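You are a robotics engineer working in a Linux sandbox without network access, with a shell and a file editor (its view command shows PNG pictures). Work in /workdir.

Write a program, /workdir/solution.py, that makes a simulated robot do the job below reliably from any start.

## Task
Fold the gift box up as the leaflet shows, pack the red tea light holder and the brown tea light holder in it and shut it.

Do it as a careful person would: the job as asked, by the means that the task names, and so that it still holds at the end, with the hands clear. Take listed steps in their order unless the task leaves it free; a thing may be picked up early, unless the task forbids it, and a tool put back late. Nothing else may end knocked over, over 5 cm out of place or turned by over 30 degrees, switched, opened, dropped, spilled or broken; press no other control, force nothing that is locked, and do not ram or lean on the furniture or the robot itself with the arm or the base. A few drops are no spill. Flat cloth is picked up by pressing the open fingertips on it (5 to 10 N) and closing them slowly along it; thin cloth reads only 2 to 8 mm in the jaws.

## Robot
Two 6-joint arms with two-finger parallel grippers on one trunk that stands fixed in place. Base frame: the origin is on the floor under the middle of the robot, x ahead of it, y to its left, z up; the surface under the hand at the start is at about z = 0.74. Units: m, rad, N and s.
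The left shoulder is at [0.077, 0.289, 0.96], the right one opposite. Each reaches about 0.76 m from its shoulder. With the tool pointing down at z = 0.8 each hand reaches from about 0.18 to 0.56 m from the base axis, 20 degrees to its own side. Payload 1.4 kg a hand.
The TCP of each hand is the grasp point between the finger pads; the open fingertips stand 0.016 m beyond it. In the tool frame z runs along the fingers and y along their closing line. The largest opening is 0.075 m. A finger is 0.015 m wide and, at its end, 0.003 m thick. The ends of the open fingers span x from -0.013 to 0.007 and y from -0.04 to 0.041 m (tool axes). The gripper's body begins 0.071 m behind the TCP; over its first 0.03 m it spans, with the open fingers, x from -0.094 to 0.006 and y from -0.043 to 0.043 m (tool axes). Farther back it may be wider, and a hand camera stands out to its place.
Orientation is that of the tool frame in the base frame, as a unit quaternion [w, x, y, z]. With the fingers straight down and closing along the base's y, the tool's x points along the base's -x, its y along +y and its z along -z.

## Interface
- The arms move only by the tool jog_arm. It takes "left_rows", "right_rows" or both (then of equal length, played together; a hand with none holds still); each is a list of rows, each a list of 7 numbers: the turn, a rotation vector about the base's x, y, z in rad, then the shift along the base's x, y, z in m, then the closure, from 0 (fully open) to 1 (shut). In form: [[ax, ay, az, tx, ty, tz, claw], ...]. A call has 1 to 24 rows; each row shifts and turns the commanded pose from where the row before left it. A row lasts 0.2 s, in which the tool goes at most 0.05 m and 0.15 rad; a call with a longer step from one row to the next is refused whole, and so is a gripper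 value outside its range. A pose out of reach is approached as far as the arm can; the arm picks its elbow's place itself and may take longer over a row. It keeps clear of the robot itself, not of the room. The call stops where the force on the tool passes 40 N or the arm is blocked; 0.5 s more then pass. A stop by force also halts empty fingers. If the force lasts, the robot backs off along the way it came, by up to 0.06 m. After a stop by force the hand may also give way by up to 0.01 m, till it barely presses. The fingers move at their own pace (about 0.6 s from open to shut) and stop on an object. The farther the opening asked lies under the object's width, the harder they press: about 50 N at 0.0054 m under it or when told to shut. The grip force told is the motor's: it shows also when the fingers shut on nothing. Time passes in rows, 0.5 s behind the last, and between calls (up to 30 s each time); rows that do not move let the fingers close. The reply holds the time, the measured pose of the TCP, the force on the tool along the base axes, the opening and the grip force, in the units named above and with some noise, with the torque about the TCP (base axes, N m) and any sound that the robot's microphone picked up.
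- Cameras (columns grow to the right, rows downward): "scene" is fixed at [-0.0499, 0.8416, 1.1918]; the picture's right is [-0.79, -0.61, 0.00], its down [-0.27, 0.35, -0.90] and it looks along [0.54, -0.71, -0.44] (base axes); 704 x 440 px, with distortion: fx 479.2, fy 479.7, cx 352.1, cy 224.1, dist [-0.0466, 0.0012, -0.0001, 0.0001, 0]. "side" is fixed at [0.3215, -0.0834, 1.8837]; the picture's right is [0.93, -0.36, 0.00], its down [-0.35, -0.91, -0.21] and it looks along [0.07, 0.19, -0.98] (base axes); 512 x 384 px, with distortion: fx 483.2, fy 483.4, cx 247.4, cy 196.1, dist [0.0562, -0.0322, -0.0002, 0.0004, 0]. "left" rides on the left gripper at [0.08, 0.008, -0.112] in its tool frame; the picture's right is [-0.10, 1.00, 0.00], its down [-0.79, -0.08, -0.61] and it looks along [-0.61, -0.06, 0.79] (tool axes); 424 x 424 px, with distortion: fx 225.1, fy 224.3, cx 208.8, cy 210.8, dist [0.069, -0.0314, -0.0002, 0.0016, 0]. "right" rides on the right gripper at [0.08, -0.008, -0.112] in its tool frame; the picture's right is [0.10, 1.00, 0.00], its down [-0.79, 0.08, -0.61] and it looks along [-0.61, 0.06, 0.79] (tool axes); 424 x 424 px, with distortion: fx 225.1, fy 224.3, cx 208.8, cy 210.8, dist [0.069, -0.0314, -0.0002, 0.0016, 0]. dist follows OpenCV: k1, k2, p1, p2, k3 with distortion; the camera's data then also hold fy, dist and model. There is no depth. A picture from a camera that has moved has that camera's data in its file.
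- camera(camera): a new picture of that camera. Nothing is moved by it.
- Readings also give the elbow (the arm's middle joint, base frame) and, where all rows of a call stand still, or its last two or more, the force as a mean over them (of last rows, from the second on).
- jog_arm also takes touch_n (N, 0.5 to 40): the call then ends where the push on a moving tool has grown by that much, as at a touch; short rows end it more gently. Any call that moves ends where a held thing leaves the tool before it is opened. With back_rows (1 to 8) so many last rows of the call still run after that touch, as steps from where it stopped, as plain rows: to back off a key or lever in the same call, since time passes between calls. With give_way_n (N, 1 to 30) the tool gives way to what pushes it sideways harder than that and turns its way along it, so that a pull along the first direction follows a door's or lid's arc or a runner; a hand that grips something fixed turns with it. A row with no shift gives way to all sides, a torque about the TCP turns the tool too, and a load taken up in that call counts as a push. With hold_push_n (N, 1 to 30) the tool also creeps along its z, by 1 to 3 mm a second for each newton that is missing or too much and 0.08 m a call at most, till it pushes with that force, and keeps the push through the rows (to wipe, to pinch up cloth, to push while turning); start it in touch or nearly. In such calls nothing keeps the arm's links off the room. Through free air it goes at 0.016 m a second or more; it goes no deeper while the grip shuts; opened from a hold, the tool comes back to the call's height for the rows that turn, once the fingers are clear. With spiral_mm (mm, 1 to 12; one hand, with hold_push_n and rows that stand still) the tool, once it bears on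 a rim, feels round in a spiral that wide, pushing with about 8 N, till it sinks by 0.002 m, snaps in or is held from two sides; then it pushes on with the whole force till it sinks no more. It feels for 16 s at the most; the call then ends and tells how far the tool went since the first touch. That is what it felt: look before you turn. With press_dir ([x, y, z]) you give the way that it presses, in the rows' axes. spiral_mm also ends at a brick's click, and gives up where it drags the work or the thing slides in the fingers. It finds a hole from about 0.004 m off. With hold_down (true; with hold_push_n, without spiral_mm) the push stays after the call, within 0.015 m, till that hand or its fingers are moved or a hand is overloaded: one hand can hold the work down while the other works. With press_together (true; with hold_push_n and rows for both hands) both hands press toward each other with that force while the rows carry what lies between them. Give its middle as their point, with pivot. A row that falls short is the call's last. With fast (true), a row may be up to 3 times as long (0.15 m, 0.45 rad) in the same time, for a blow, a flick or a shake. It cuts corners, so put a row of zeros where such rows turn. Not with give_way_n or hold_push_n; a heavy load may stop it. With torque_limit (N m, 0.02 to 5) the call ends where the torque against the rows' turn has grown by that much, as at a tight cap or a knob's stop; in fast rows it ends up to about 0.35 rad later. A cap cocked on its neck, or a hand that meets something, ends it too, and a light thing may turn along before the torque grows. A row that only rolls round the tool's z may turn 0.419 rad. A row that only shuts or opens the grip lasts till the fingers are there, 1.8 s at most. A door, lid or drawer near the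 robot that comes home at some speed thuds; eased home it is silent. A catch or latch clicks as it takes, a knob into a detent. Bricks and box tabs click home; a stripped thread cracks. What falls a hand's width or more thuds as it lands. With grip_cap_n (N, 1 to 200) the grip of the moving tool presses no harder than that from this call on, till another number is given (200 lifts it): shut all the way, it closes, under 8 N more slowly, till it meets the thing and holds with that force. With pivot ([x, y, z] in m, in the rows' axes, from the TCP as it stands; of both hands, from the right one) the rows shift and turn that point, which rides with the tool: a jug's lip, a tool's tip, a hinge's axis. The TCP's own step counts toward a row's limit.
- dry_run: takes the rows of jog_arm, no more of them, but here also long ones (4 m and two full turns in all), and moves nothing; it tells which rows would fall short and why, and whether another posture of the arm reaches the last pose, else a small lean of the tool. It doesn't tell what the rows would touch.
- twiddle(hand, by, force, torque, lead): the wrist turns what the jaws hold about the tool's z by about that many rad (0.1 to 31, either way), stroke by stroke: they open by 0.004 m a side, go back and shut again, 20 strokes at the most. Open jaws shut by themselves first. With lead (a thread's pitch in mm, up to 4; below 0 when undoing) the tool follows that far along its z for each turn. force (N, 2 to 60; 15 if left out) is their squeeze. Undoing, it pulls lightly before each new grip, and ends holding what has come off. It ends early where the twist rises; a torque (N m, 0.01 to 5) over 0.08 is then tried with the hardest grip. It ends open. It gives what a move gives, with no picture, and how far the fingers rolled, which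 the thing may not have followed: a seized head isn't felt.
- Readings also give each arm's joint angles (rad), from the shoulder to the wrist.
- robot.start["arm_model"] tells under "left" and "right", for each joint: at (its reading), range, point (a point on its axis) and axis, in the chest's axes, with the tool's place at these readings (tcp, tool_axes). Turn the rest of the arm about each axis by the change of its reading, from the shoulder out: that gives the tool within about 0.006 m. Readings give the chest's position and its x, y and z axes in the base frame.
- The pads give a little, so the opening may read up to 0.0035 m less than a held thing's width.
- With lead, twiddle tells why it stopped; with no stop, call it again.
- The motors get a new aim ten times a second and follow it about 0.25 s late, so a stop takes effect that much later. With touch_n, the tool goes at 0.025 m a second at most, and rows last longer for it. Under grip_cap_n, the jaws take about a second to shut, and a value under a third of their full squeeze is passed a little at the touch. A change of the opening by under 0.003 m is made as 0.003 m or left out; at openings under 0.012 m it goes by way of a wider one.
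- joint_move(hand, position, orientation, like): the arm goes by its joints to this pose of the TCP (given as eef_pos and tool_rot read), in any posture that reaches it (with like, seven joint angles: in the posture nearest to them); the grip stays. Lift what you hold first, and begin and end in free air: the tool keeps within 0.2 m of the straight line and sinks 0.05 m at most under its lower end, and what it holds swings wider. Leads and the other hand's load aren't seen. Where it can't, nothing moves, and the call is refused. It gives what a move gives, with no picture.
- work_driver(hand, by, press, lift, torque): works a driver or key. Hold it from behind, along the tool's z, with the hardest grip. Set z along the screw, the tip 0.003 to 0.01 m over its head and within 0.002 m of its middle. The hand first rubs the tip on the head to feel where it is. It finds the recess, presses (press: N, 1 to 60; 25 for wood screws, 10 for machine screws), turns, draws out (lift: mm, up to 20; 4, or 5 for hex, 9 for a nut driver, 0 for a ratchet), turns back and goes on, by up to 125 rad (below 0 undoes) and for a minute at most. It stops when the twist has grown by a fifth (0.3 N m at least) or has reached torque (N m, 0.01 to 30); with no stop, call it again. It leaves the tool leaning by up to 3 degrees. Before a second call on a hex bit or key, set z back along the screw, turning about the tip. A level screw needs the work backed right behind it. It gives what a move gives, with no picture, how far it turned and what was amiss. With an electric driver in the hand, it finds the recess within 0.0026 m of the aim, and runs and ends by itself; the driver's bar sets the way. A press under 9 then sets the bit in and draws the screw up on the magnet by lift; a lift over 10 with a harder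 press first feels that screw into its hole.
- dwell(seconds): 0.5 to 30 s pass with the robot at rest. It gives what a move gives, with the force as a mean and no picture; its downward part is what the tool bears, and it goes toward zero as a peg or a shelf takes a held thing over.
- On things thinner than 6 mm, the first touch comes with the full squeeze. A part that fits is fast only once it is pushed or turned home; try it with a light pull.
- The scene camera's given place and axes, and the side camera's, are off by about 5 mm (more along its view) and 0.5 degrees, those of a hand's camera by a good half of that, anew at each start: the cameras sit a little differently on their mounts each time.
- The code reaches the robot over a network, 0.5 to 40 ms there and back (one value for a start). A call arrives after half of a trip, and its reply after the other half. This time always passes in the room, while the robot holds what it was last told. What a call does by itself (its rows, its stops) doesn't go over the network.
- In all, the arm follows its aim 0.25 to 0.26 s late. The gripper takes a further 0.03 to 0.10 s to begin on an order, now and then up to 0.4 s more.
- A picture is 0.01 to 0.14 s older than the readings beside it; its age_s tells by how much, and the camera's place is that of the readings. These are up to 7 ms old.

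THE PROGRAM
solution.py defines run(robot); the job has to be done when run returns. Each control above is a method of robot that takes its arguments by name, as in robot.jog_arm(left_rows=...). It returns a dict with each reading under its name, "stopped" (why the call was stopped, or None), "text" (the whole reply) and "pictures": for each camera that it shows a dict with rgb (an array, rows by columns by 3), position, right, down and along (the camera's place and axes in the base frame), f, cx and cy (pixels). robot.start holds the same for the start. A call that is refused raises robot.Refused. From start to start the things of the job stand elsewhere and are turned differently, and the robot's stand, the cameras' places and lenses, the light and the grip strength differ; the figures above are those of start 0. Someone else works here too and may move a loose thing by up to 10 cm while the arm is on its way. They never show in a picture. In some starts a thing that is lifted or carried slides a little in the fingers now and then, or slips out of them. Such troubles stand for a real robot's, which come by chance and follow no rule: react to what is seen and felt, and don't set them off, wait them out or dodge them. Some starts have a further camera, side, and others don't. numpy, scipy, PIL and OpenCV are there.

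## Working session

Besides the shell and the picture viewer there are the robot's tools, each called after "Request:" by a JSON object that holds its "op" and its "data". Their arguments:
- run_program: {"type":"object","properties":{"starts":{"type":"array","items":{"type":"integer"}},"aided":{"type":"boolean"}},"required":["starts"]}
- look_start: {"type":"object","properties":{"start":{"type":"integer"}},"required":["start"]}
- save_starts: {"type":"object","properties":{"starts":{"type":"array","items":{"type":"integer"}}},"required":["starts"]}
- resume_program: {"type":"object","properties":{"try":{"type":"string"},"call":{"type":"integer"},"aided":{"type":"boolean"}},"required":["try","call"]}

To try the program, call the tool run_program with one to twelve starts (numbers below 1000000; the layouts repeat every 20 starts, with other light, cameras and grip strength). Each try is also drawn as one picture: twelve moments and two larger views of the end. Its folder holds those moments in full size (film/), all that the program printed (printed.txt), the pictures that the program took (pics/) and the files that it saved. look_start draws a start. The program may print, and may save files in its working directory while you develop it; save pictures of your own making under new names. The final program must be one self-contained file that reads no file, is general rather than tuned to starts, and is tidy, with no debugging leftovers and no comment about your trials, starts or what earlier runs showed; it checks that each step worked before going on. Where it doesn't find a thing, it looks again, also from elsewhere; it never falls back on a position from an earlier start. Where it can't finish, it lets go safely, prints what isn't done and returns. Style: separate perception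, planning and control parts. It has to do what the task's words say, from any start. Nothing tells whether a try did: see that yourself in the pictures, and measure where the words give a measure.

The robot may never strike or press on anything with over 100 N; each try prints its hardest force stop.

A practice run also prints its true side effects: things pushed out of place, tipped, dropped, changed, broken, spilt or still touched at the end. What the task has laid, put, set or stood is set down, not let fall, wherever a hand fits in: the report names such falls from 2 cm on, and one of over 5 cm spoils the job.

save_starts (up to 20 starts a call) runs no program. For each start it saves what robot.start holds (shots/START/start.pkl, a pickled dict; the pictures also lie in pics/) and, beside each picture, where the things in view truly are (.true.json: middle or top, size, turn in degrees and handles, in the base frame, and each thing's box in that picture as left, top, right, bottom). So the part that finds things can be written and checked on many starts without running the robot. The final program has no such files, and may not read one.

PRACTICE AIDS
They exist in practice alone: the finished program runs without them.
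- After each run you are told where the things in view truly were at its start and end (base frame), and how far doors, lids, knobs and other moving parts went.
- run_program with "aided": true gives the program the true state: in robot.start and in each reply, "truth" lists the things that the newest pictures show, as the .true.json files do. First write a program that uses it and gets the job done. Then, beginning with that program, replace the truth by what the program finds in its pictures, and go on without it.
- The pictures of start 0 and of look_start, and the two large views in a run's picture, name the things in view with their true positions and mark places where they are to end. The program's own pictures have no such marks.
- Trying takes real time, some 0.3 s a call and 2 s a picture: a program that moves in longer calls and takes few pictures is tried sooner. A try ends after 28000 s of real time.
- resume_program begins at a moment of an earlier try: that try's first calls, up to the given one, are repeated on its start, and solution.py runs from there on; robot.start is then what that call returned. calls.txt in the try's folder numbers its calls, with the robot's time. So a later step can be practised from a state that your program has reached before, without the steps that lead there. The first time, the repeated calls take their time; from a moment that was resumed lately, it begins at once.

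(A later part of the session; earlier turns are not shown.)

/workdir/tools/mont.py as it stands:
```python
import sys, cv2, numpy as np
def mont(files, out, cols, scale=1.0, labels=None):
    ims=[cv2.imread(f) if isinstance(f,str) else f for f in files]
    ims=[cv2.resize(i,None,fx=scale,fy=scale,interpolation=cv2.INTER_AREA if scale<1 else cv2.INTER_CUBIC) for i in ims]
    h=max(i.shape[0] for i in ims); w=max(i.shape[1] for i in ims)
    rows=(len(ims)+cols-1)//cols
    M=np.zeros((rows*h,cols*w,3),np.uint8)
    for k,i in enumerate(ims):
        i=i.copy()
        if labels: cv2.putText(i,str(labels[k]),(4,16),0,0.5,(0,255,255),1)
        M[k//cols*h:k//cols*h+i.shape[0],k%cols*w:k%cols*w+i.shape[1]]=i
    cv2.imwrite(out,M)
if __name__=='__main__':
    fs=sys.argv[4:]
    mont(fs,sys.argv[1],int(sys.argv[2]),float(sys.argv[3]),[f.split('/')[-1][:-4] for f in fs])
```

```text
truly, at the end (base frame, m): gift box middle [0.339, 0.103, 0.742], turned -5.0 degrees; tea light holder middle [0.224, -0.11, 0.749], turned -166.0 degrees; gift box inside top [0.339, 0.105, 0.743], turned -5.0 degrees; tea light holder middle [0.432, -0.137, 0.749], turned 95.0 degrees; pyramid post middle [0.29, 0.542, 0.8], turned -90.0 degrees; pyramid post middle [0.29, 0.602, 0.8], turned -90.0 degrees; turned tree middle [0.195, 0.577, 0.765], turned -90.0 degrees; pyramid post middle [0.29, 0.662, 0.8], turned -90.0 degrees; turned tree middle [0.195, 0.637, 0.765], turned -90.0 degrees; mill collar middle [0.255, -0.388, 0.748], turned -90.0 degrees; mill foot middle [0.405, -0.508, 0.827], turned -90.0 degrees; turned tree middle [0.195, 0.697, 0.765], turned -90.0 degrees; pyramid post middle [0.29, 0.722, 0.8], turned -90.0 degrees; mill knob middle [0.355, -0.388, 0.75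], turned -90.0 degrees; top cross middle [0.392, 0.592, 0.745], turned -90.0 degrees; gift box lid flap middle [0.363, 0.404, 0.742], turned to 0.1 degrees (shut 90.0, open 0.0)
truly, parts that move: gift box left side turns from 90 (shut) to 0 (open) degrees: 0 at the start, 0 to 145.6 on the way, 62.6 at the end; gift box back wall turns from 90 (shut) to 0 (open) degrees: -0 at the start, -0.8 to 0.3 on the way, -0.3 at the end; gift box front wall turns from 90 (shut) to 0 (open) degrees: -0 at the start, -0.2 to 0.5 on the way, 0.2 at the end; gift box right side turns from 90 (shut) to 0 (open) degrees: 0 at the start, 0 to 148.8 on the way, 89 at the end; gift box left back ear turns from 90 (shut) to 0 (open) degrees: 0 at the start, -26.7 to 0.3 on the way, -10.4 at the end; gift box wall top turns from 90 (shut) to 0 (open) degrees: -0 at the start, -0.1 to 21.3 on the way, 7.4 at the end; gift box left front ear turns from 90 (shut) to 0 (open) degrees: -0 at the start, -26.7 to 139.4 on the way, 82.8 at the end; gift box right back ear turns from 90 (shut) to 0 (open) degrees: 0 at the start, -37.6 to 0.1 on the way, -19 at the end
Could not fold the near back ear in: 6 attempts have failed.
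Also not done: fold the far back ear in, fold the front wall up and lock it, fold the far wing in, fold the near wing in, fold the flap in, raise the back wall, pack the red tea light holder, pack the brown tea light holder, shut the lid

start 162: the program ran to its end; ended at 2248 s after 875 calls; force stops 0; side effects: none; picture: runs/113_start162/film.png
truly, at the start (base frame, m): gift box middle [0.336, 0.162, 0.741], turned -8.0 degrees; tea light holder middle [0.25, -0.086, 0.749], turned 34.0 degrees; gift box inside top [0.336, 0.163, 0.743], turned -8.0 degrees; tea light holder middle [0.476, -0.151, 0.749], turned 171.0 degrees; mill collar middle [0.305, -0.338, 0.748], turned -90.0 degrees; gift box front wall middle [0.321, 0.057, 0.741], turned to -0.0 degrees (shut 90.0, open 0.0); gift box left side middle [0.226, 0.178, 0.741], turned to 0.0 degrees (shut 90.0, open 0.0); gift box wall top middle [0.317, 0.03, 0.741], turned to -0.0 degrees (shut 90.0, open 0.0); gift box left front ear middle [0.211, 0.071, 0.741], turned to -0.0 degrees (shut 90.0, open 0.0); mill foot middle [0.455, -0.458, 0.827], turned -90.0 degrees; gift box back wall middle [0.351, 0.266, 0.741], turned to -0.0 degrees (shut 90.0, open 0.0); gift box inner wall middle [0.313, 0.003, 0.741], turned to 0.0 degrees (shut 90.0, open 0.0); mill knob middle [0.405, -0.338, 0.75], turned -90.0 degrees; gift box right side middle [0.445, 0.146, 0.741], turned to 0.0 degrees (shut 90.0, open 0.0); gift box left back ear middle [0.242, 0.282, 0.741], turned to 0.0 degrees (shut 90.0, open 0.0); gift box right front ear middle [0.43, 0.039, 0.741], turned to -0.0 degrees (shut 90.0, open 0.0)
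truly, at the end (base frame, m): gift box middle [0.385, 0.081, 0.741], turned -2.0 degrees; tea light holder middle [0.343, 0.085, 0.752], turned 64.0 degrees; gift box inside top [0.385, 0.083, 0.743], turned -2.0 degrees; tea light holder middle [0.426, 0.08, 0.752], turned -129.0 degrees; pyramid post middle [0.34, 0.592, 0.8], turned -90.0 degrees; turned tree middle [0.245, 0.627, 0.765], turned -90.0 degrees; pyramid post middle [0.34, 0.652, 0.8], turned -90.0 degrees; turned tree middle [0.245, 0.687, 0.765], turned -90.0 degrees; mill collar middle [0.305, -0.338, 0.748], turned -90.0 degrees; top cross middle [0.442, 0.642, 0.745], turned -90.0 degrees; mill foot middle [0.455, -0.458, 0.827], turned -90.0 degrees; mill barrel middle [0.44, -0.663, 0.775], turned -90.0 degrees; mill knob middle [0.405, -0.338, 0.75], turned -90.0 degrees; maple band middle [0.275, -0.243, 0.746], turned -90.0 degrees; pepper mill leaflet middle [0.583, -0.458, 0.887], turned -90.0 degrees; mill head middle [0.385, -0.243, 0.759], turned -90.0 degrees
truly, parts that move: gift box front wall turns from 90 (shut) to 0 (open) degrees: -0 at the start, -0.2 to 90.7 on the way, 89.4 at the end; gift box left side turns from 90 (shut) to 0 (open) degrees: 0 at the start, 0 to 146.6 on the way, 89.9 at the end; gift box wall top turns from 90 (shut) to 0 (open) degrees: -0 at the start, -0 to 109.7 on the way, 92.5 at the end; gift box left front ear turns from 90 (shut) to 0 (open) degrees: -0 at the start, -27.9 to 139.1 on the way, 89.6 at the end; gift box back wall turns from 90 (shut) to 0 (open) degrees: -0 at the start, -0.8 to 90.5 on the way, 87.6 at the end; gift box inner wall turns from 90 (shut) to 0 (open) degrees: 0 at the start, 0 to 110.2 on the way, 86.7 at the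 end; gift box right side turns from 90 (shut) to 0 (open) degrees: 0 at the start, 0 to 148.3 on the way, 90 at the end; gift box left back ear turns from 90 (shut) to 0 (open) degrees: 0 at the start, -27.9 to 146.9 on the way, 89.4 at the end
The box is folded, packed and shut.

start 163: the program ran to its end; ended at 2190 s after 830 calls; force stops 1, the hardest at 40 N; side effects: none; picture: runs/113_start163/film.png
truly, at the start (base frame, m): gift box middle [0.308, -0.083, 0.741], turned -3.0 degrees; tea light holder middle [0.494, -0.187, 0.749], turned -13.0 degrees; gift box inside top [0.308, -0.081, 0.743], turned -3.0 degrees; tea light holder middle [0.284, -0.315, 0.749], turned 104.0 degrees; gift box back wall middle [0.314, 0.023, 0.741], turned to -0.0 degrees (shut 90.0, open 0.0); mill head middle [0.385, -0.393, 0.759], turned -90.0 degrees; gift box inner wall middle [0.298, -0.242, 0.741], turned to 0.0 degrees (shut 90.0, open 0.0); gift box left back ear middle [0.204, 0.029, 0.741], turned to 0.0 degrees (shut 90.0, open 0.0); maple band middle [0.275, -0.393, 0.746], turned -90.0 degrees; gift box wall top middle [0.3, -0.215, 0.741], turned to -0.0 degrees (shut 90.0, open 0.0); gift box left side middle [0.197, -0.076, 0.741], turned to 0.0 degrees (shut 90.0, open 0.0); gift box front wall middle [0.301, -0.188, 0.741], turned to -0.0 degrees (shut 90.0, open 0.0); gift box lid middle [0.32, 0.123, 0.741], turned to 0.0 degrees (shut 90.0, open 0.0); gift box right front ear middle [0.412, -0.196, 0.741], turned to -0.0 degrees (shut 90.0, open 0.0); gift box right back ear middle [0.424, 0.016, 0.741], turned to 0.0 degrees (shut 90.0, open 0.0); gift box left lid wing middle [0.22, 0.133, 0.741], turned to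 0.0 degrees (shut 90.0, open 0.0)
truly, at the end (base frame, m): gift box middle [0.388, -0.043, 0.741], turned -2.0 degrees; tea light holder middle [0.347, -0.04, 0.752], turned 47.0 degrees; gift box inside top [0.388, -0.041, 0.743], turned -2.0 degrees; tea light holder middle [0.42, -0.038, 0.752], turned -8.0 degrees; pyramid post middle [0.34, 0.502, 0.8], turned -90.0 degrees; pyramid post middle [0.34, 0.562, 0.8], turned -90.0 degrees; turned tree middle [0.245, 0.537, 0.765], turned -90.0 degrees; pyramid post middle [0.34, 0.442, 0.8], turned -90.0 degrees; pyramid post middle [0.34, 0.622, 0.8], turned -90.0 degrees; turned tree middle [0.245, 0.597, 0.765], turned -90.0 degrees; mill collar middle [0.305, -0.488, 0.748], turned -90.0 degrees; maple band middle [0.275, -0.393, 0.746], turned -90.0 degrees; top cross middle [0.442, 0.492, 0.745], turned -90.0 degrees; mill knob middle [0.405, -0.488, 0.75], turned -90.0 degrees; mill head middle [0.385, -0.393, 0.759], turned -90.0 degrees; turntable spindle middle [0.45, 0.642, 0.812], turned -90.0 degrees
truly, parts that move: gift box back wall turns from 90 (shut) to 0 (open) degrees: -0 at the start, -0.7 to 90.5 on the way, 89.4 at the end; gift box inner wall turns from 90 (shut) to 0 (open) degrees: 0 at the start, 0 to 110.1 on the way, 88.5 at the end; gift box left back ear turns from 90 (shut) to 0 (open) degrees: 0 at the start, -24.3 to 146.9 on the way, 89.5 at the end; gift box wall top turns from 90 (shut) to 0 (open) degrees: -0 at the start, -0.1 to 106.5 on the way, 90.6 at the end; gift box left side turns from 90 (shut) to 0 (open) degrees: 0 at the start, 0 to 144.8 on the way, 89.5 at the end; gift box front wall turns from 90 (shut) to 0 (open) degrees: -0 at the start, -0.2 to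 90.9 on the way, 89.4 at the end; gift box lid turns from 90 (shut) to 0 (open) degrees: 0 at the start, -1 to 93 on the way, 93 at the end; gift box right front ear turns from 90 (shut) to 0 (open) degrees: -0 at the start, -40.5 to 139.1 on the way, 89.6 at the end
The box is folded, packed and shut.
```

View /workdir/runs/113_start160/film.png

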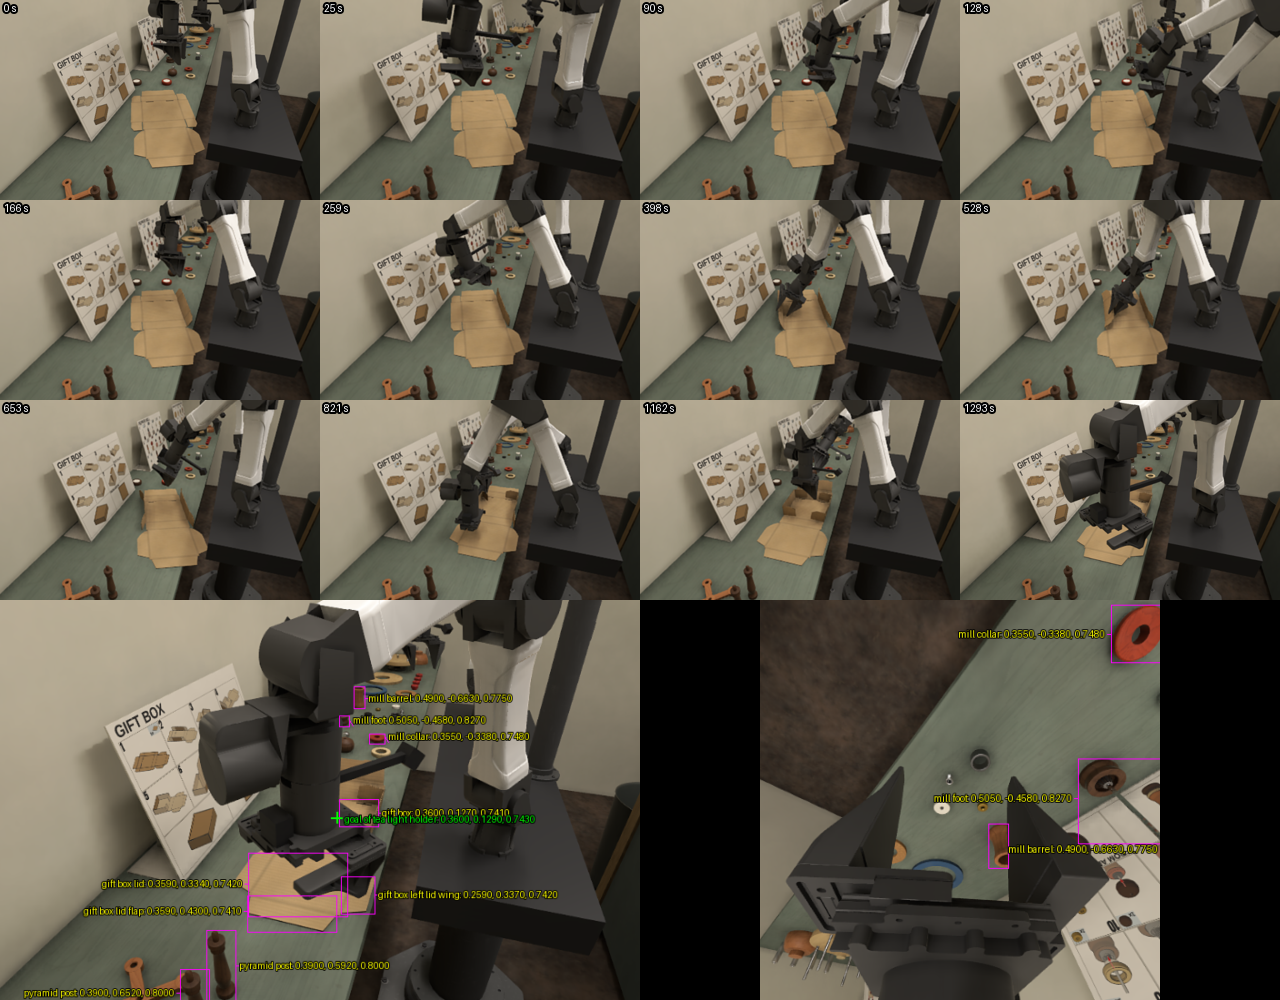

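```bash
cd /workdir; ls runs/113_start160 runs/113_start160/pics | head -30; head -c 1500 runs/113_start160/calls.txt; wc runs/113_start160/calls.txt; cat dev/res.py dev/whole.py; wc -l dev/harness.py
```

```text
runs/113_start160:
calls.txt
film
film.png
pics
printed.txt
solution.py

runs/113_start160/pics:
000_left.json
000_left.png
000_right.json
000_right.png
000_scene.json
000_scene.png
000_side.json
000_side.png
002_right.json
002_right.png
005_right.json
005_right.png
007_right.json
007_right.png
010_right.json
010_right.png
012_right.json
012_right.png
015_left.json
015_left.png
017_left.json
1 3.4 s jog_arm
2 3.4 s camera
3 6.5 s jog_arm
4 6.5 s camera
5 9.7 s jog_arm
6 9.7 s camera
7 13.0 s jog_arm
8 13.0 s camera
9 16.0 s jog_arm
10 16.0 s camera
11 19.0 s jog_arm
12 19.0 s camera
13 22.0 s jog_arm
14 22.0 s camera
15 25.2 s jog_arm
16 25.2 s camera
17 28.4 s jog_arm
18 28.4 s camera
19 31.8 s jog_arm
20 31.8 s camera
21 54.1 s jog_arm
22 59.0 s jog_arm
23 59.0 s camera
24 60.5 s jog_arm
25 61.2 s jog_arm
26 61.9 s jog_arm
27 63.2 s jog_arm
28 64.5 s jog_arm
29 65.8 s jog_arm
30 68.2 s jog_arm
31 80.7 s dwell
32 83.1 s jog_arm
33 84.4 s jog_arm
34 85.5 s jog_arm
35 90.5 s jog_arm
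36 90.5 s camera
37 95.9 s jog_arm
38 95.9 s camera
39 97.7 s jog_arm
40 98.4 s jog_arm
41 99.5 s jog_arm
42 100.8 s jog_arm
43 102.0 s jog_arm
44 104.9 s jog_arm
45 117.4 s dwell
46 120.1 s jog_arm
47 121.4 s jog_arm
48 122.5 s jog_arm
49 127.5 s jog_arm
50 127.6 s camera
51 133.0 s jog_arm
52 133.0 s camera
53 134.8 s jog_arm
54 135.5 s jog_arm
55 136.2 s jog_arm
56 137.6 s jog_arm
57 138.9 s jog_arm
58 140.0 s jog_arm
59 143.5 s jog_arm
60 156.0 s dwell
61 158.7 s jog_arm
62 160.2 s jog_arm
63 161.3 s jog_arm
64 166.3 s jog_arm
65 166.3 s camera
66 171.7 s jog_arm
67 171.7 s camera
68 173.8 s jog_arm
69 174.5 s jog_arm
70 175.2 s jog_arm
71 175.9 s jog_arm
72 177.2 s jog_arm
73 178.5 s jog_arm
74 179.6 s jog_arm
75 183.5 s jog_arm
76 214.1 s dwell
77 244.6 s dwell
78 247.5 s jog_arm
79 249.0 s jog_arm
80 250.1 s jog_arm
81 255.1 s jog_arm
82 255.1 s camera
83 258.8 s jog_arm
84 258. 459 1836 9041 runs/113_start160/calls.txt
import sys,glob;sys.path.insert(0,'/workdir/dev')
from harness import *
def resume(robot,first,last,runs='069_*'):
    """picks the checkpoint whose clock matches"""
    t=robot.start['clock']
    for f in glob.glob(f'/workdir/runs/{runs}/out.txt'):
        for l in open(f):
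            w=l.split()
            if '=== MARK' in l and abs(float(w[5])-t)<1.01:
                ck=f.split('/')[3]+f'/ck{w[0]}.pkl'
                j=pickle.load(open('/workdir/runs/'+ck,'rb'))[0]
                if np.allclose(j.body.reply['left_eef_pos'],robot.start['left_eef_pos'],atol=.003): return drive(robot,ck,first,last) if first else begin(robot,ck)
    raise ValueError('no checkpoint')
import sys;sys.path.insert(0,'/workdir/dev')
from harness import *
@guarded
def run(robot):
    H.cheat=False
    drive(robot)
105 dev/harness.py
```

```bash
cd /workdir && sed -n '370,459p' runs/113_start160/calls.txt | awk '{printf "%s:%s:%s ", $1,$2,substr($4,1,3)}'; echo; echo; sed -n '250,465p' runs/113_start161/calls.txt | awk '{printf "%s:%s:%s ", $1,$2,substr($4,1,3)}'; echo; ls runs/113_start160/pics/*.png | tail -22 | xargs -n1 basename | tr '\n' ' '; echo; ls runs/113_start161/pics/*.png | tail -42 | xargs -n1 basename | tr '\n' ' '; cat dev/harness.py
```

```text
370:1121.4:cam 371:1123.3:jog 372:1124.5:jog 373:1125.7:jog 374:1130.3:jog 375:1130.4:cam 376:1133.3:jog 377:1134.6:jog 378:1136.1:jog 379:1138.0:jog 380:1139.3:jog 381:1142.3:jog 382:1142.3:cam 383:1150.3:jog 384:1150.4:cam 385:1151.9:jog 386:1153.2:jog 387:1154.3:jog 388:1157.4:jog 389:1157.4:cam 390:1160.7:jog 391:1162.0:jog 392:1163.5:jog 393:1165.2:jog 394:1166.5:jog 395:1169.5:jog 396:1169.5:cam 397:1177.5:jog 398:1177.5:cam 399:1179.0:jog 400:1180.2:jog 401:1181.3:jog 402:1184.6:jog 403:1184.6:cam 404:1187.8:jog 405:1189.1:jog 406:1190.6:jog 407:1192.3:jog 408:1193.6:jog 409:1196.6:jog 410:1196.6:cam 411:1204.7:jog 412:1204.7:cam 413:1206.1:jog 414:1207.4:jog 415:1208.6:jog 416:1211.5:jog 417:1211.5:cam 418:1214.5:jog 419:1215.8:jog 420:1217.3:jog 421:1219.2:jog 422:1220.5:jog 423:1223.5:jog 424:1223.5:cam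 425:1231.7:jog 426:1231.7:cam 427:1233.1:jog 428:1234.2:jog 429:1235.3:jog 430:1238.6:jog 431:1238.6:cam 432:1241.8:jog 433:1243.1:jog 434:1244.6:jog 435:1246.3:jog 436:1247.7:jog 437:1250.6:jog 438:1250.6:cam 439:1258.6:jog 440:1258.7:cam 441:1260.1:jog 442:1260.8:jog 443:1262.0:jog 444:1263.3:jog 445:1266.4:jog 446:1266.4:cam 447:1269.8:jog 448:1271.1:jog 449:1272.6:jog 450:1274.5:jog 451:1275.8:jog 452:1278.8:jog 453:1278.8:cam 454:1281.1:jog 455:1282.2:jog 456:1285.3:jog 457:1287.0:jog 458:1288.2:jog 459:1293.0:jog 

250:812.1:jog 251:813.8:jog 252:816.2:jog 253:818.5:jog 254:821.6:jog 255:821.6:cam 256:827.7:jog 257:829.8:jog 258:829.8:cam 259:831.7:jog 260:832.8:jog 261:833.7:jog 262:839.2:jog 263:842.9:jog 264:842.9:cam 265:844.1:jog 266:844.9:jog 267:845.8:jog 268:846.9:jog 269:847.6:jog 270:849.5:jog 271:852.2:jog 272:856.8:jog 273:872.3:dwe 274:874.8:jog 275:877.5:jog 276:878.6:jog 277:880.0:jog 278:883.4:jog 279:886.4:jog 280:886.4:cam 281:889.8:jog 282:889.8:cam 283:895.3:jog 284:900.2:jog 285:900.2:cam 286:906.2:jog 287:906.3:cam 288:907.6:jog 289:908.3:jog 290:909.8:jog 291:911.5:jog 292:913.9:jog 293:916.2:jog 294:919.3:jog 295:919.4:cam 296:924.4:jog 297:924.4:cam 298:925.7:jog 299:926.4:jog 300:927.7:jog 301:928.9:jog 302:934.4:jog 303:936.7:jog 304:936.7:cam 305:938.2:jog 306:940.0:jog 307:941.2:jog 308:942.3:jog 309:944.8:jog 310:946.5:jog 311:947.6:jog 312:949.1:jog 313:951.4:jog 314:952.7:jog 315:954.2:jog 316:957.2:jog 317:957.2:cam 318:958.7:jog 319:964.0:jog 320:967.1:jog 321:967.1:cam 322:970.7:jog 323:970.7:cam 324:976.6:jog 325:976.7:cam 326:978.0:jog 327:978.7:jog 328:980.2:jog 329:981.3:jog 330:986.2:jog 331:986.3:cam 332:987.3:jog 333:988.6:jog 334:989.5:jog 335:990.5:jog 336:992.8:jog 337:994.7:jog 338:995.8:jog 339:997.3:jog 340:999.6:jog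 341:1001.0:jog 342:1002.5:jog 343:1007.4:jog 344:1007.5:cam 345:1008.6:jog 346:1014.1:jog 347:1017.0:jog 348:1017.0:cam 349:1020.3:jog 350:1020.4:cam 351:1026.4:jog 352:1026.4:cam 353:1027.7:jog 354:1028.4:jog 355:1029.9:jog 356:1031.0:jog 357:1034.2:jog 358:1034.2:cam 359:1035.2:jog 360:1036.6:jog 361:1037.3:jog 362:1038.2:jog 363:1040.3:jog 364:1041.8:jog 365:1042.9:jog 366:1044.5:jog 367:1046.8:jog 368:1048.1:jog 369:1049.6:jog 370:1054.6:jog 371:1054.6:cam 372:1055.9:jog 373:1061.2:jog 374:1064.1:jog 375:1064.1:cam 376:1067.5:jog 377:1067.5:cam 378:1073.5:jog 379:1073.5:cam 380:1074.8:jog 381:1075.5:jog 382:1076.3:jog 383:1077.6:jog 384:1078.7:jog 385:1086.0:jog 386:1086.0:cam 387:1086.9:jog 388:1088.2:jog 389:1088.9:jog 390:1089.7:jog 391:1091.7:jog 392:1093.4:jog 393:1094.5:jog 394:1096.2:jog 395:1098.5:jog 396:1099.8:jog 397:1101.8:jog 398:1107.0:jog 399:1107.0:cam 400:1108.2:jog 401:1113.7:jog 402:1116.6:jog 403:1116.6:cam 404:1120.0:jog 405:1120.0:cam 406:1126.1:jog 407:1126.1:cam 408:1127.4:jog 409:1128.2:jog 410:1129.8:jog 411:1130.9:jog 412:1138.4:jog 413:1138.4:cam 414:1139.3:jog 415:1140.6:jog 416:1141.4:jog 417:1142.3:jog 418:1144.7:jog 419:1146.4:jog 420:1147.5:jog 421:1149.0:jog 422:1151.3:jog 423:1152.6:jog 424:1154.1:jog 425:1159.2:jog 426:1159.2:cam 427:1160.5:jog 428:1166.0:jog 429:1168.9:jog 430:1168.9:cam 431:1172.3:jog 432:1172.3:cam 433:1178.3:jog 434:1178.3:cam 435:1179.6:jog 436:1180.3:jog 437:1181.0:jog 438:1182.4:jog 439:1183.5:jog 440:1188.9:jog 441:1188.9:cam 442:1190.0:jog 443:1191.3:jog 444:1192.0:jog 445:1192.7:jog 446:1194.8:jog 447:1196.3:jog 448:1197.4:jog 449:1198.9:jog 450:1201.2:jog 451:1202.5:jog 452:1204.0:jog 453:1209.0:jog 454:1209.0:cam 455:1210.3:jog 456:1215.6:jog 457:1218.5:jog 458:1218.5:cam 459:1221.8:jog 460:1221.8:cam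 461:1224.0:jog 462:1225.1:jog 463:1228.2:jog 464:1229.9:jog 465:1231.0:jog 
372_right.png 375_left.png 380_right.png 412_left.png 415_left.png 420_right.png 427_left.png 429_left.png 434_right.png 442_left.png 444_left.png 449_right.png 456_left.png 458_left.png 463_right.png 471_left.png 473_left.png 478_right.png 485_left.png 487_left.png 493_right.png 500_left.png 
263_right.png 279_right.png 281_right.png 284_left.png 295_left.png 298_left.png 304_right.png 321_right.png 323_right.png 326_left.png 328_left.png 337_left.png 339_right.png 346_left.png 359_left.png 363_left.png 366_left.png 368_right.png 374_left.png 387_left.png 391_left.png 393_left.png 396_right.png 402_left.png 415_left.png 419_left.png 421_left.png 423_right.png 431_left.png 444_left.png 448_left.png 450_left.png 452_right.png 458_left.png 472_left.png 476_left.png 478_left.png 480_right.png 487_left.png 501_left.png 505_left.png 507_left.png """dev wrapper: logs calls, truth, overlays; checkpoints for resume"""
import pickle,time,traceback,os,sys
from viz import *
import lib
np.set_printoptions(precision=1,suppress=True,linewidth=200)
class Rec:
    def __init__(s,robot,n=0):
        s.robot=robot;s.start=robot.start;s.Refused=robot.Refused;s.n=n;s.truth={};s.box=None;s.extra=[];s.things={};s.seen(robot.start)
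    def seen(s,r):
        s.fresh=tangles(r.get('truth'));s.truth.update(s.fresh)
        for t in r.get('truth') or []:
            if t['name']=='gift box': s.box=(round(t['centre'][0]*1000),round(t['centre'][1]*1000),round(t['centre'][2]*1000)-741,t['yaw'],t['tilt'])
        for t in r.get('truth') or []:
            if 'leaflet' in t['name'] or t['name'].startswith('mill') or t['name'] in ('maple band','top cross'):
                c=np.r_[np.array(t['centre'][:2])*1000,t['yaw']];o=s.things.setdefault(t['name'],(c,s.n))
                if abs(c-o[0]).max()>1.5:
                    p(s.n,'MOVED',t['name'],c-o[0],'since',o[1]);s.things[t['name']]=(c,s.n)
                else: s.things[t['name']]=(o[0],s.n)
        std={'stopped','text','clock','truth','pictures','chest position','chest axes','taken','arm_model'}
        s.extra+=[(s.n,k,v) for k,v in r.items() if k not in std and not k.startswith(('left_','right_')) and 'joints allow' not in k and 'head pan' not in k]
    def __getattr__(s,name):
        f=getattr(s.robot,name)
        def g(**k):
            s.n+=1;r=f(**k);s.seen(r);return r
        return g
class H:
    job=None;rec=None;out=None;last='left';looks=[];verbose=False;cheat=False
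def p(*a): print(*a,file=H.out,flush=True)
def fmt(a): return f'{a:.1f}' if isinstance(a,(float,np.floating)) else str(a.round(1)) if isinstance(a,np.ndarray) else str(a)
def status():
    b=H.job.body;s=H.last;T=b.tracker;pt=getattr(H,'pt',fingertip(0,0.))
    M=inverse(T.box)@b.pose(s);F=T.box[:3,:3].T@b.force(s,pt);ex=H.rec.extra;H.rec.extra=[]
    return f"{s[0]} {fmt(place(M,pt))} F{F.round().astype(int)} f{np.linalg.norm(b.reply[s+'_wrist_force']):.0f} w{b.opening(s):.0f} g{b.reply[s+'_grasp_force']:.0f} | "+' '.join(f'{SH[k]}{v:.0f}'+'?'*(k not in H.rec.fresh) for k,v in H.rec.truth.items() if abs(v)>1.5 and (H.watch is None or SH[k] in H.watch))+(f' {ex}'[:150] if ex and 'stops so far' not in str(ex) and 'stopped' not in str(ex) else '')
H.watch=None
def note(*w): p(H.rec.n,*map(fmt,w),'|',status())
lib.note=note
_move=Body.move_together
def move(self,paths,*a,**k):
    H.last=list(paths)[-1];H.pt=paths[H.last][-1].point;H.pts={**getattr(H,'pts',{}),**{s:v[-1].point for s,v in paths.items()}}
    self.__dict__.setdefault('clicks',0)
    try:
        for s,aims in paths.items():
            arm=self.arms[s];q=np.r_[[self.reading(s)+self.tracker.state[Tracker.OFFSETS[s]]],self.planner.joints(s,aims)[0]]
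            q=np.concatenate([np.linspace(a_,b_,4) for a_,b_ in zip(q,q[1:])])
            sp=arm.spheres(q,np.full(len(q),aims[-1].opening));c=self.planner.room.clearance(sp)-SPHERE_RADII;c[sp[...,2]<TABLE+60]=99
            if c.min()<6:
                i,j=np.unravel_index(c.argmin(),c.shape);p(H.rec.n,'NEAR',s,round(c.min()),f'{i}/{len(q)} sphere',j,sp[i,j].round(),[f.name for f in traceback.extract_stack()[-6:-1] if f.name not in('move','glide')][-2:])
    except Exception as e: p('monitor',e)
    try:_move(self,paths,*a,**k)
    except Halted as e: note('HALT',e);raise
    if H.verbose: note('.')
Body.move_together=move
_obs=Tracker.observe
def observe(self,view,search=0.):
    side,reading=view.side,view.reading
    before=(self.state.copy(),self.covariance.copy(),dict(self.correction));h0=inverse(self.box)@self.hand_pose(side,reading);vague=list(self.unsure)
    if H.cheat:
        for n,v in H.rec.fresh.items(): self.expect_angle(n,v,.5)
        if H.rec.box and np.hypot(*(self.state[:2]-H.rec.box[:2]))>28: search=max(search,50)
    ok=_obs(self,view,search);h1=inverse(self.box)@self.hand_pose(side,reading);H.last=side
    cv2.imwrite(f'look{H.rec.n:03d}.jpg',overlay(view,self.panel_poses()))
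    tr=H.rec.truth
    H.looks.append((H.rec.n,side,view.data,np.packbits(view.usable),reading,view.mount,before,dict(tr),H.rec.box,search,np.median(H.job.body.table_colours[side],0),set(H.rec.fresh)))
    e=np.r_[self.state[:2],np.degrees(self.state[2])]-np.array(H.rec.box or (0,)*5)[[0,1,3]]
    p(H.rec.n,'  look',side[0],f'q{self.quality:.2f}/{overlap(view,self.panel_poses()):.2f} j{(h1[:3,3]-h0[:3,3]).round().astype(int)}',' '.join(f'{SH[n]}={self.angle(n):.0f}{"~"*(n in self.unsure)}({tr.get(n,np.nan):.0f}{"?"*(n not in H.rec.fresh)})' for n in BLANK.names[1:] if n in vague or n in self.unsure or (n in H.rec.fresh and abs(self.angle(n)-tr[n])>4)),'err',e.round().astype(int))
    return ok
Tracker.observe=observe
def mark(tag):
    b=H.job.body;r=b.robot;b.robot=None;rep=b.reply;b.reply={k:v for k,v in rep.items() if k!='pictures'}
    b.tracker.recent=[];pickle.dump((H.job,H.rec.n,H.rec.truth),open(f'ck{H.rec.n}.pkl','wb'));b.robot=r;b.reply=rep
    p(H.rec.n,'=== MARK',tag,'t',round(rep['clock']),' '.join(f'{SH[k]}{v:.0f}' for k,v in H.rec.truth.items() if abs(v)>1.5),H.rec.box)
def begin(robot,ck=None):
    H.out=open('out.txt','w');H.rec=Rec(robot)
    if ck:
        H.job,H.rec.n,tr=pickle.load(open('/workdir/runs/'+ck,'rb'));H.job.body.robot=H.rec;H.job.body.__dict__.setdefault('holding',{});H.job.body.tracker.__dict__.setdefault('unsure',{});H.job.body.tracker.recent=[];H.job.__dict__.setdefault('guesses',[{}]);H.job.__dict__.setdefault('rolled',False);H.job.__dict__.setdefault('lowered',False);H.job.planner.__dict__.setdefault('missed',{'left':[],'right':[]});H.rec.truth={**tr,**H.rec.truth}
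    else: H.job=Job(H.rec)
    return H.job
def guarded(f):
    def run(robot):
        t=time.time()
        try: f(robot)
        except BaseException: p(traceback.format_exc()[-1500:])
        import resource;p('wall',round(time.time()-t),'MB',resource.getrusage(resource.RUSAGE_SELF).ru_maxrss//1000,'clock',H.job.body.reply['clock'],'n',H.rec.n)
        pickle.dump(H.looks,open('looks.pkl','wb'))
    return run
def snap(cam='scene'): 
    r=H.rec.camera(camera=cam);cv2.imwrite(f'snap{H.rec.n:03d}.jpg',r['pictures'][cam]['rgb'][...,::-1])
def both(*w):
    b=H.job.body;T=b.tracker;x,y,_,yaw,tilt=H.rec.box;B=frame(spin(Z,yaw),(x,y,741.5));o=[]
    for s in SIDES:
        pt=H.pts.get(s,fingertip(0,0.));o.append(f"{s[0]}{place(inverse(B)@b.pose(s),pt).round().astype(int)} F{(B[:3,:3].T@b.force(s,pt)).round().astype(int)} f{np.linalg.norm(b.reply[s+'_wrist_force']):.0f} w{b.opening(s):.0f}")
    p(H.rec.n,*map(fmt,w),*o,' '.join(f'{SH[k]}{v:.0f}'+'?'*(k not in H.rec.fresh) for k,v in H.rec.truth.items() if SH[k] in 'B D LW RW P'.split()),H.rec.box)
lib.both=both
TAGS='survey S1 S2 T E1 E2 E3 E4 R W1 W2 P B H1 H2 D'.split()+['x']*9
def drive(robot,ck=None,first=None,last=None):
    j=ck if isinstance(ck,Job) else begin(robot,ck);on=first is None
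    try:
        for tag,(_,step) in zip(TAGS,j.steps()):
            on=on or tag==first
            if not on: continue
            step();mark(tag)
            if tag==last: break
    except (Unfinished,Halted) as e: p('UNFINISHED',e);mark('fail')
    snap()
    return j
```

```bash
cd /workdir && R=runs/113_start161/pics; python3 tools/mont.py view/m.png 5 0.6 $R/279_right.png $R/281_right.png $R/284_left.png $R/295_left.png $R/298_left.png $R/304_right.png $R/321_right.png $R/323_right.png $R/326_left.png $R/328_left.png $R/337_left.png $R/339_right.png $R/346_left.png $R/359_left.png $R/363_left.png $R/366_left.png $R/368_right.png $R/374_left.png $R/387_left.png $R/391_left.png; R=runs/113_start160/pics; python3 tools/mont.py view/m2.png 4 0.7 $R/372_right.png $R/375_left.png $R/380_right.png $R/412_left.png $R/415_left.png $R/420_right.png $R/427_left.png $R/429_left.png $R/434_right.png $R/442_left.png $R/444_left.png $R/449_right.png
```

```text
(no output)
```

View /workdir/view/m.png

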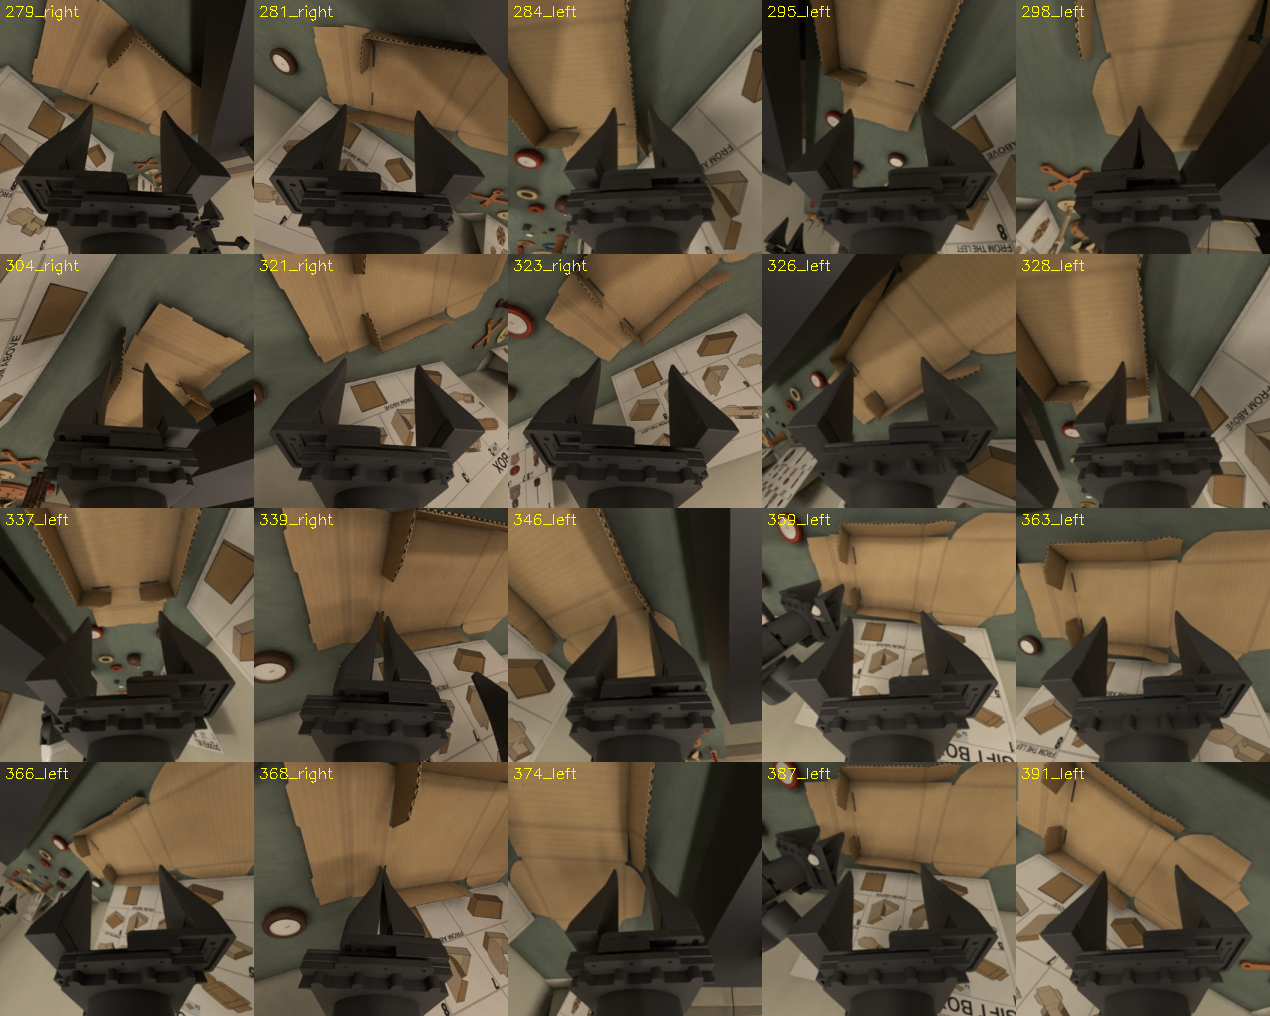

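View /workdir/view/m2.png

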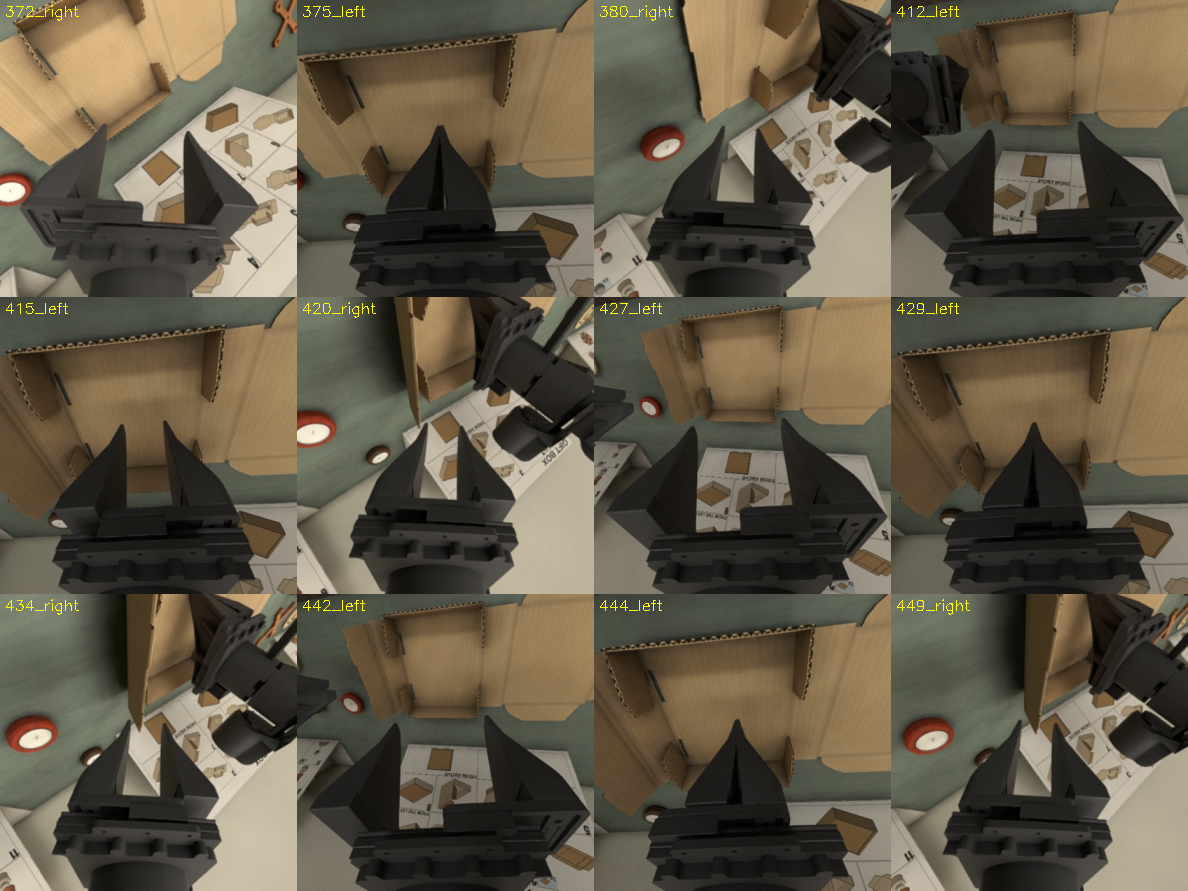

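```bash
cd /workdir && cp dev/whole.py solution.py
```

```text
(no output)
```

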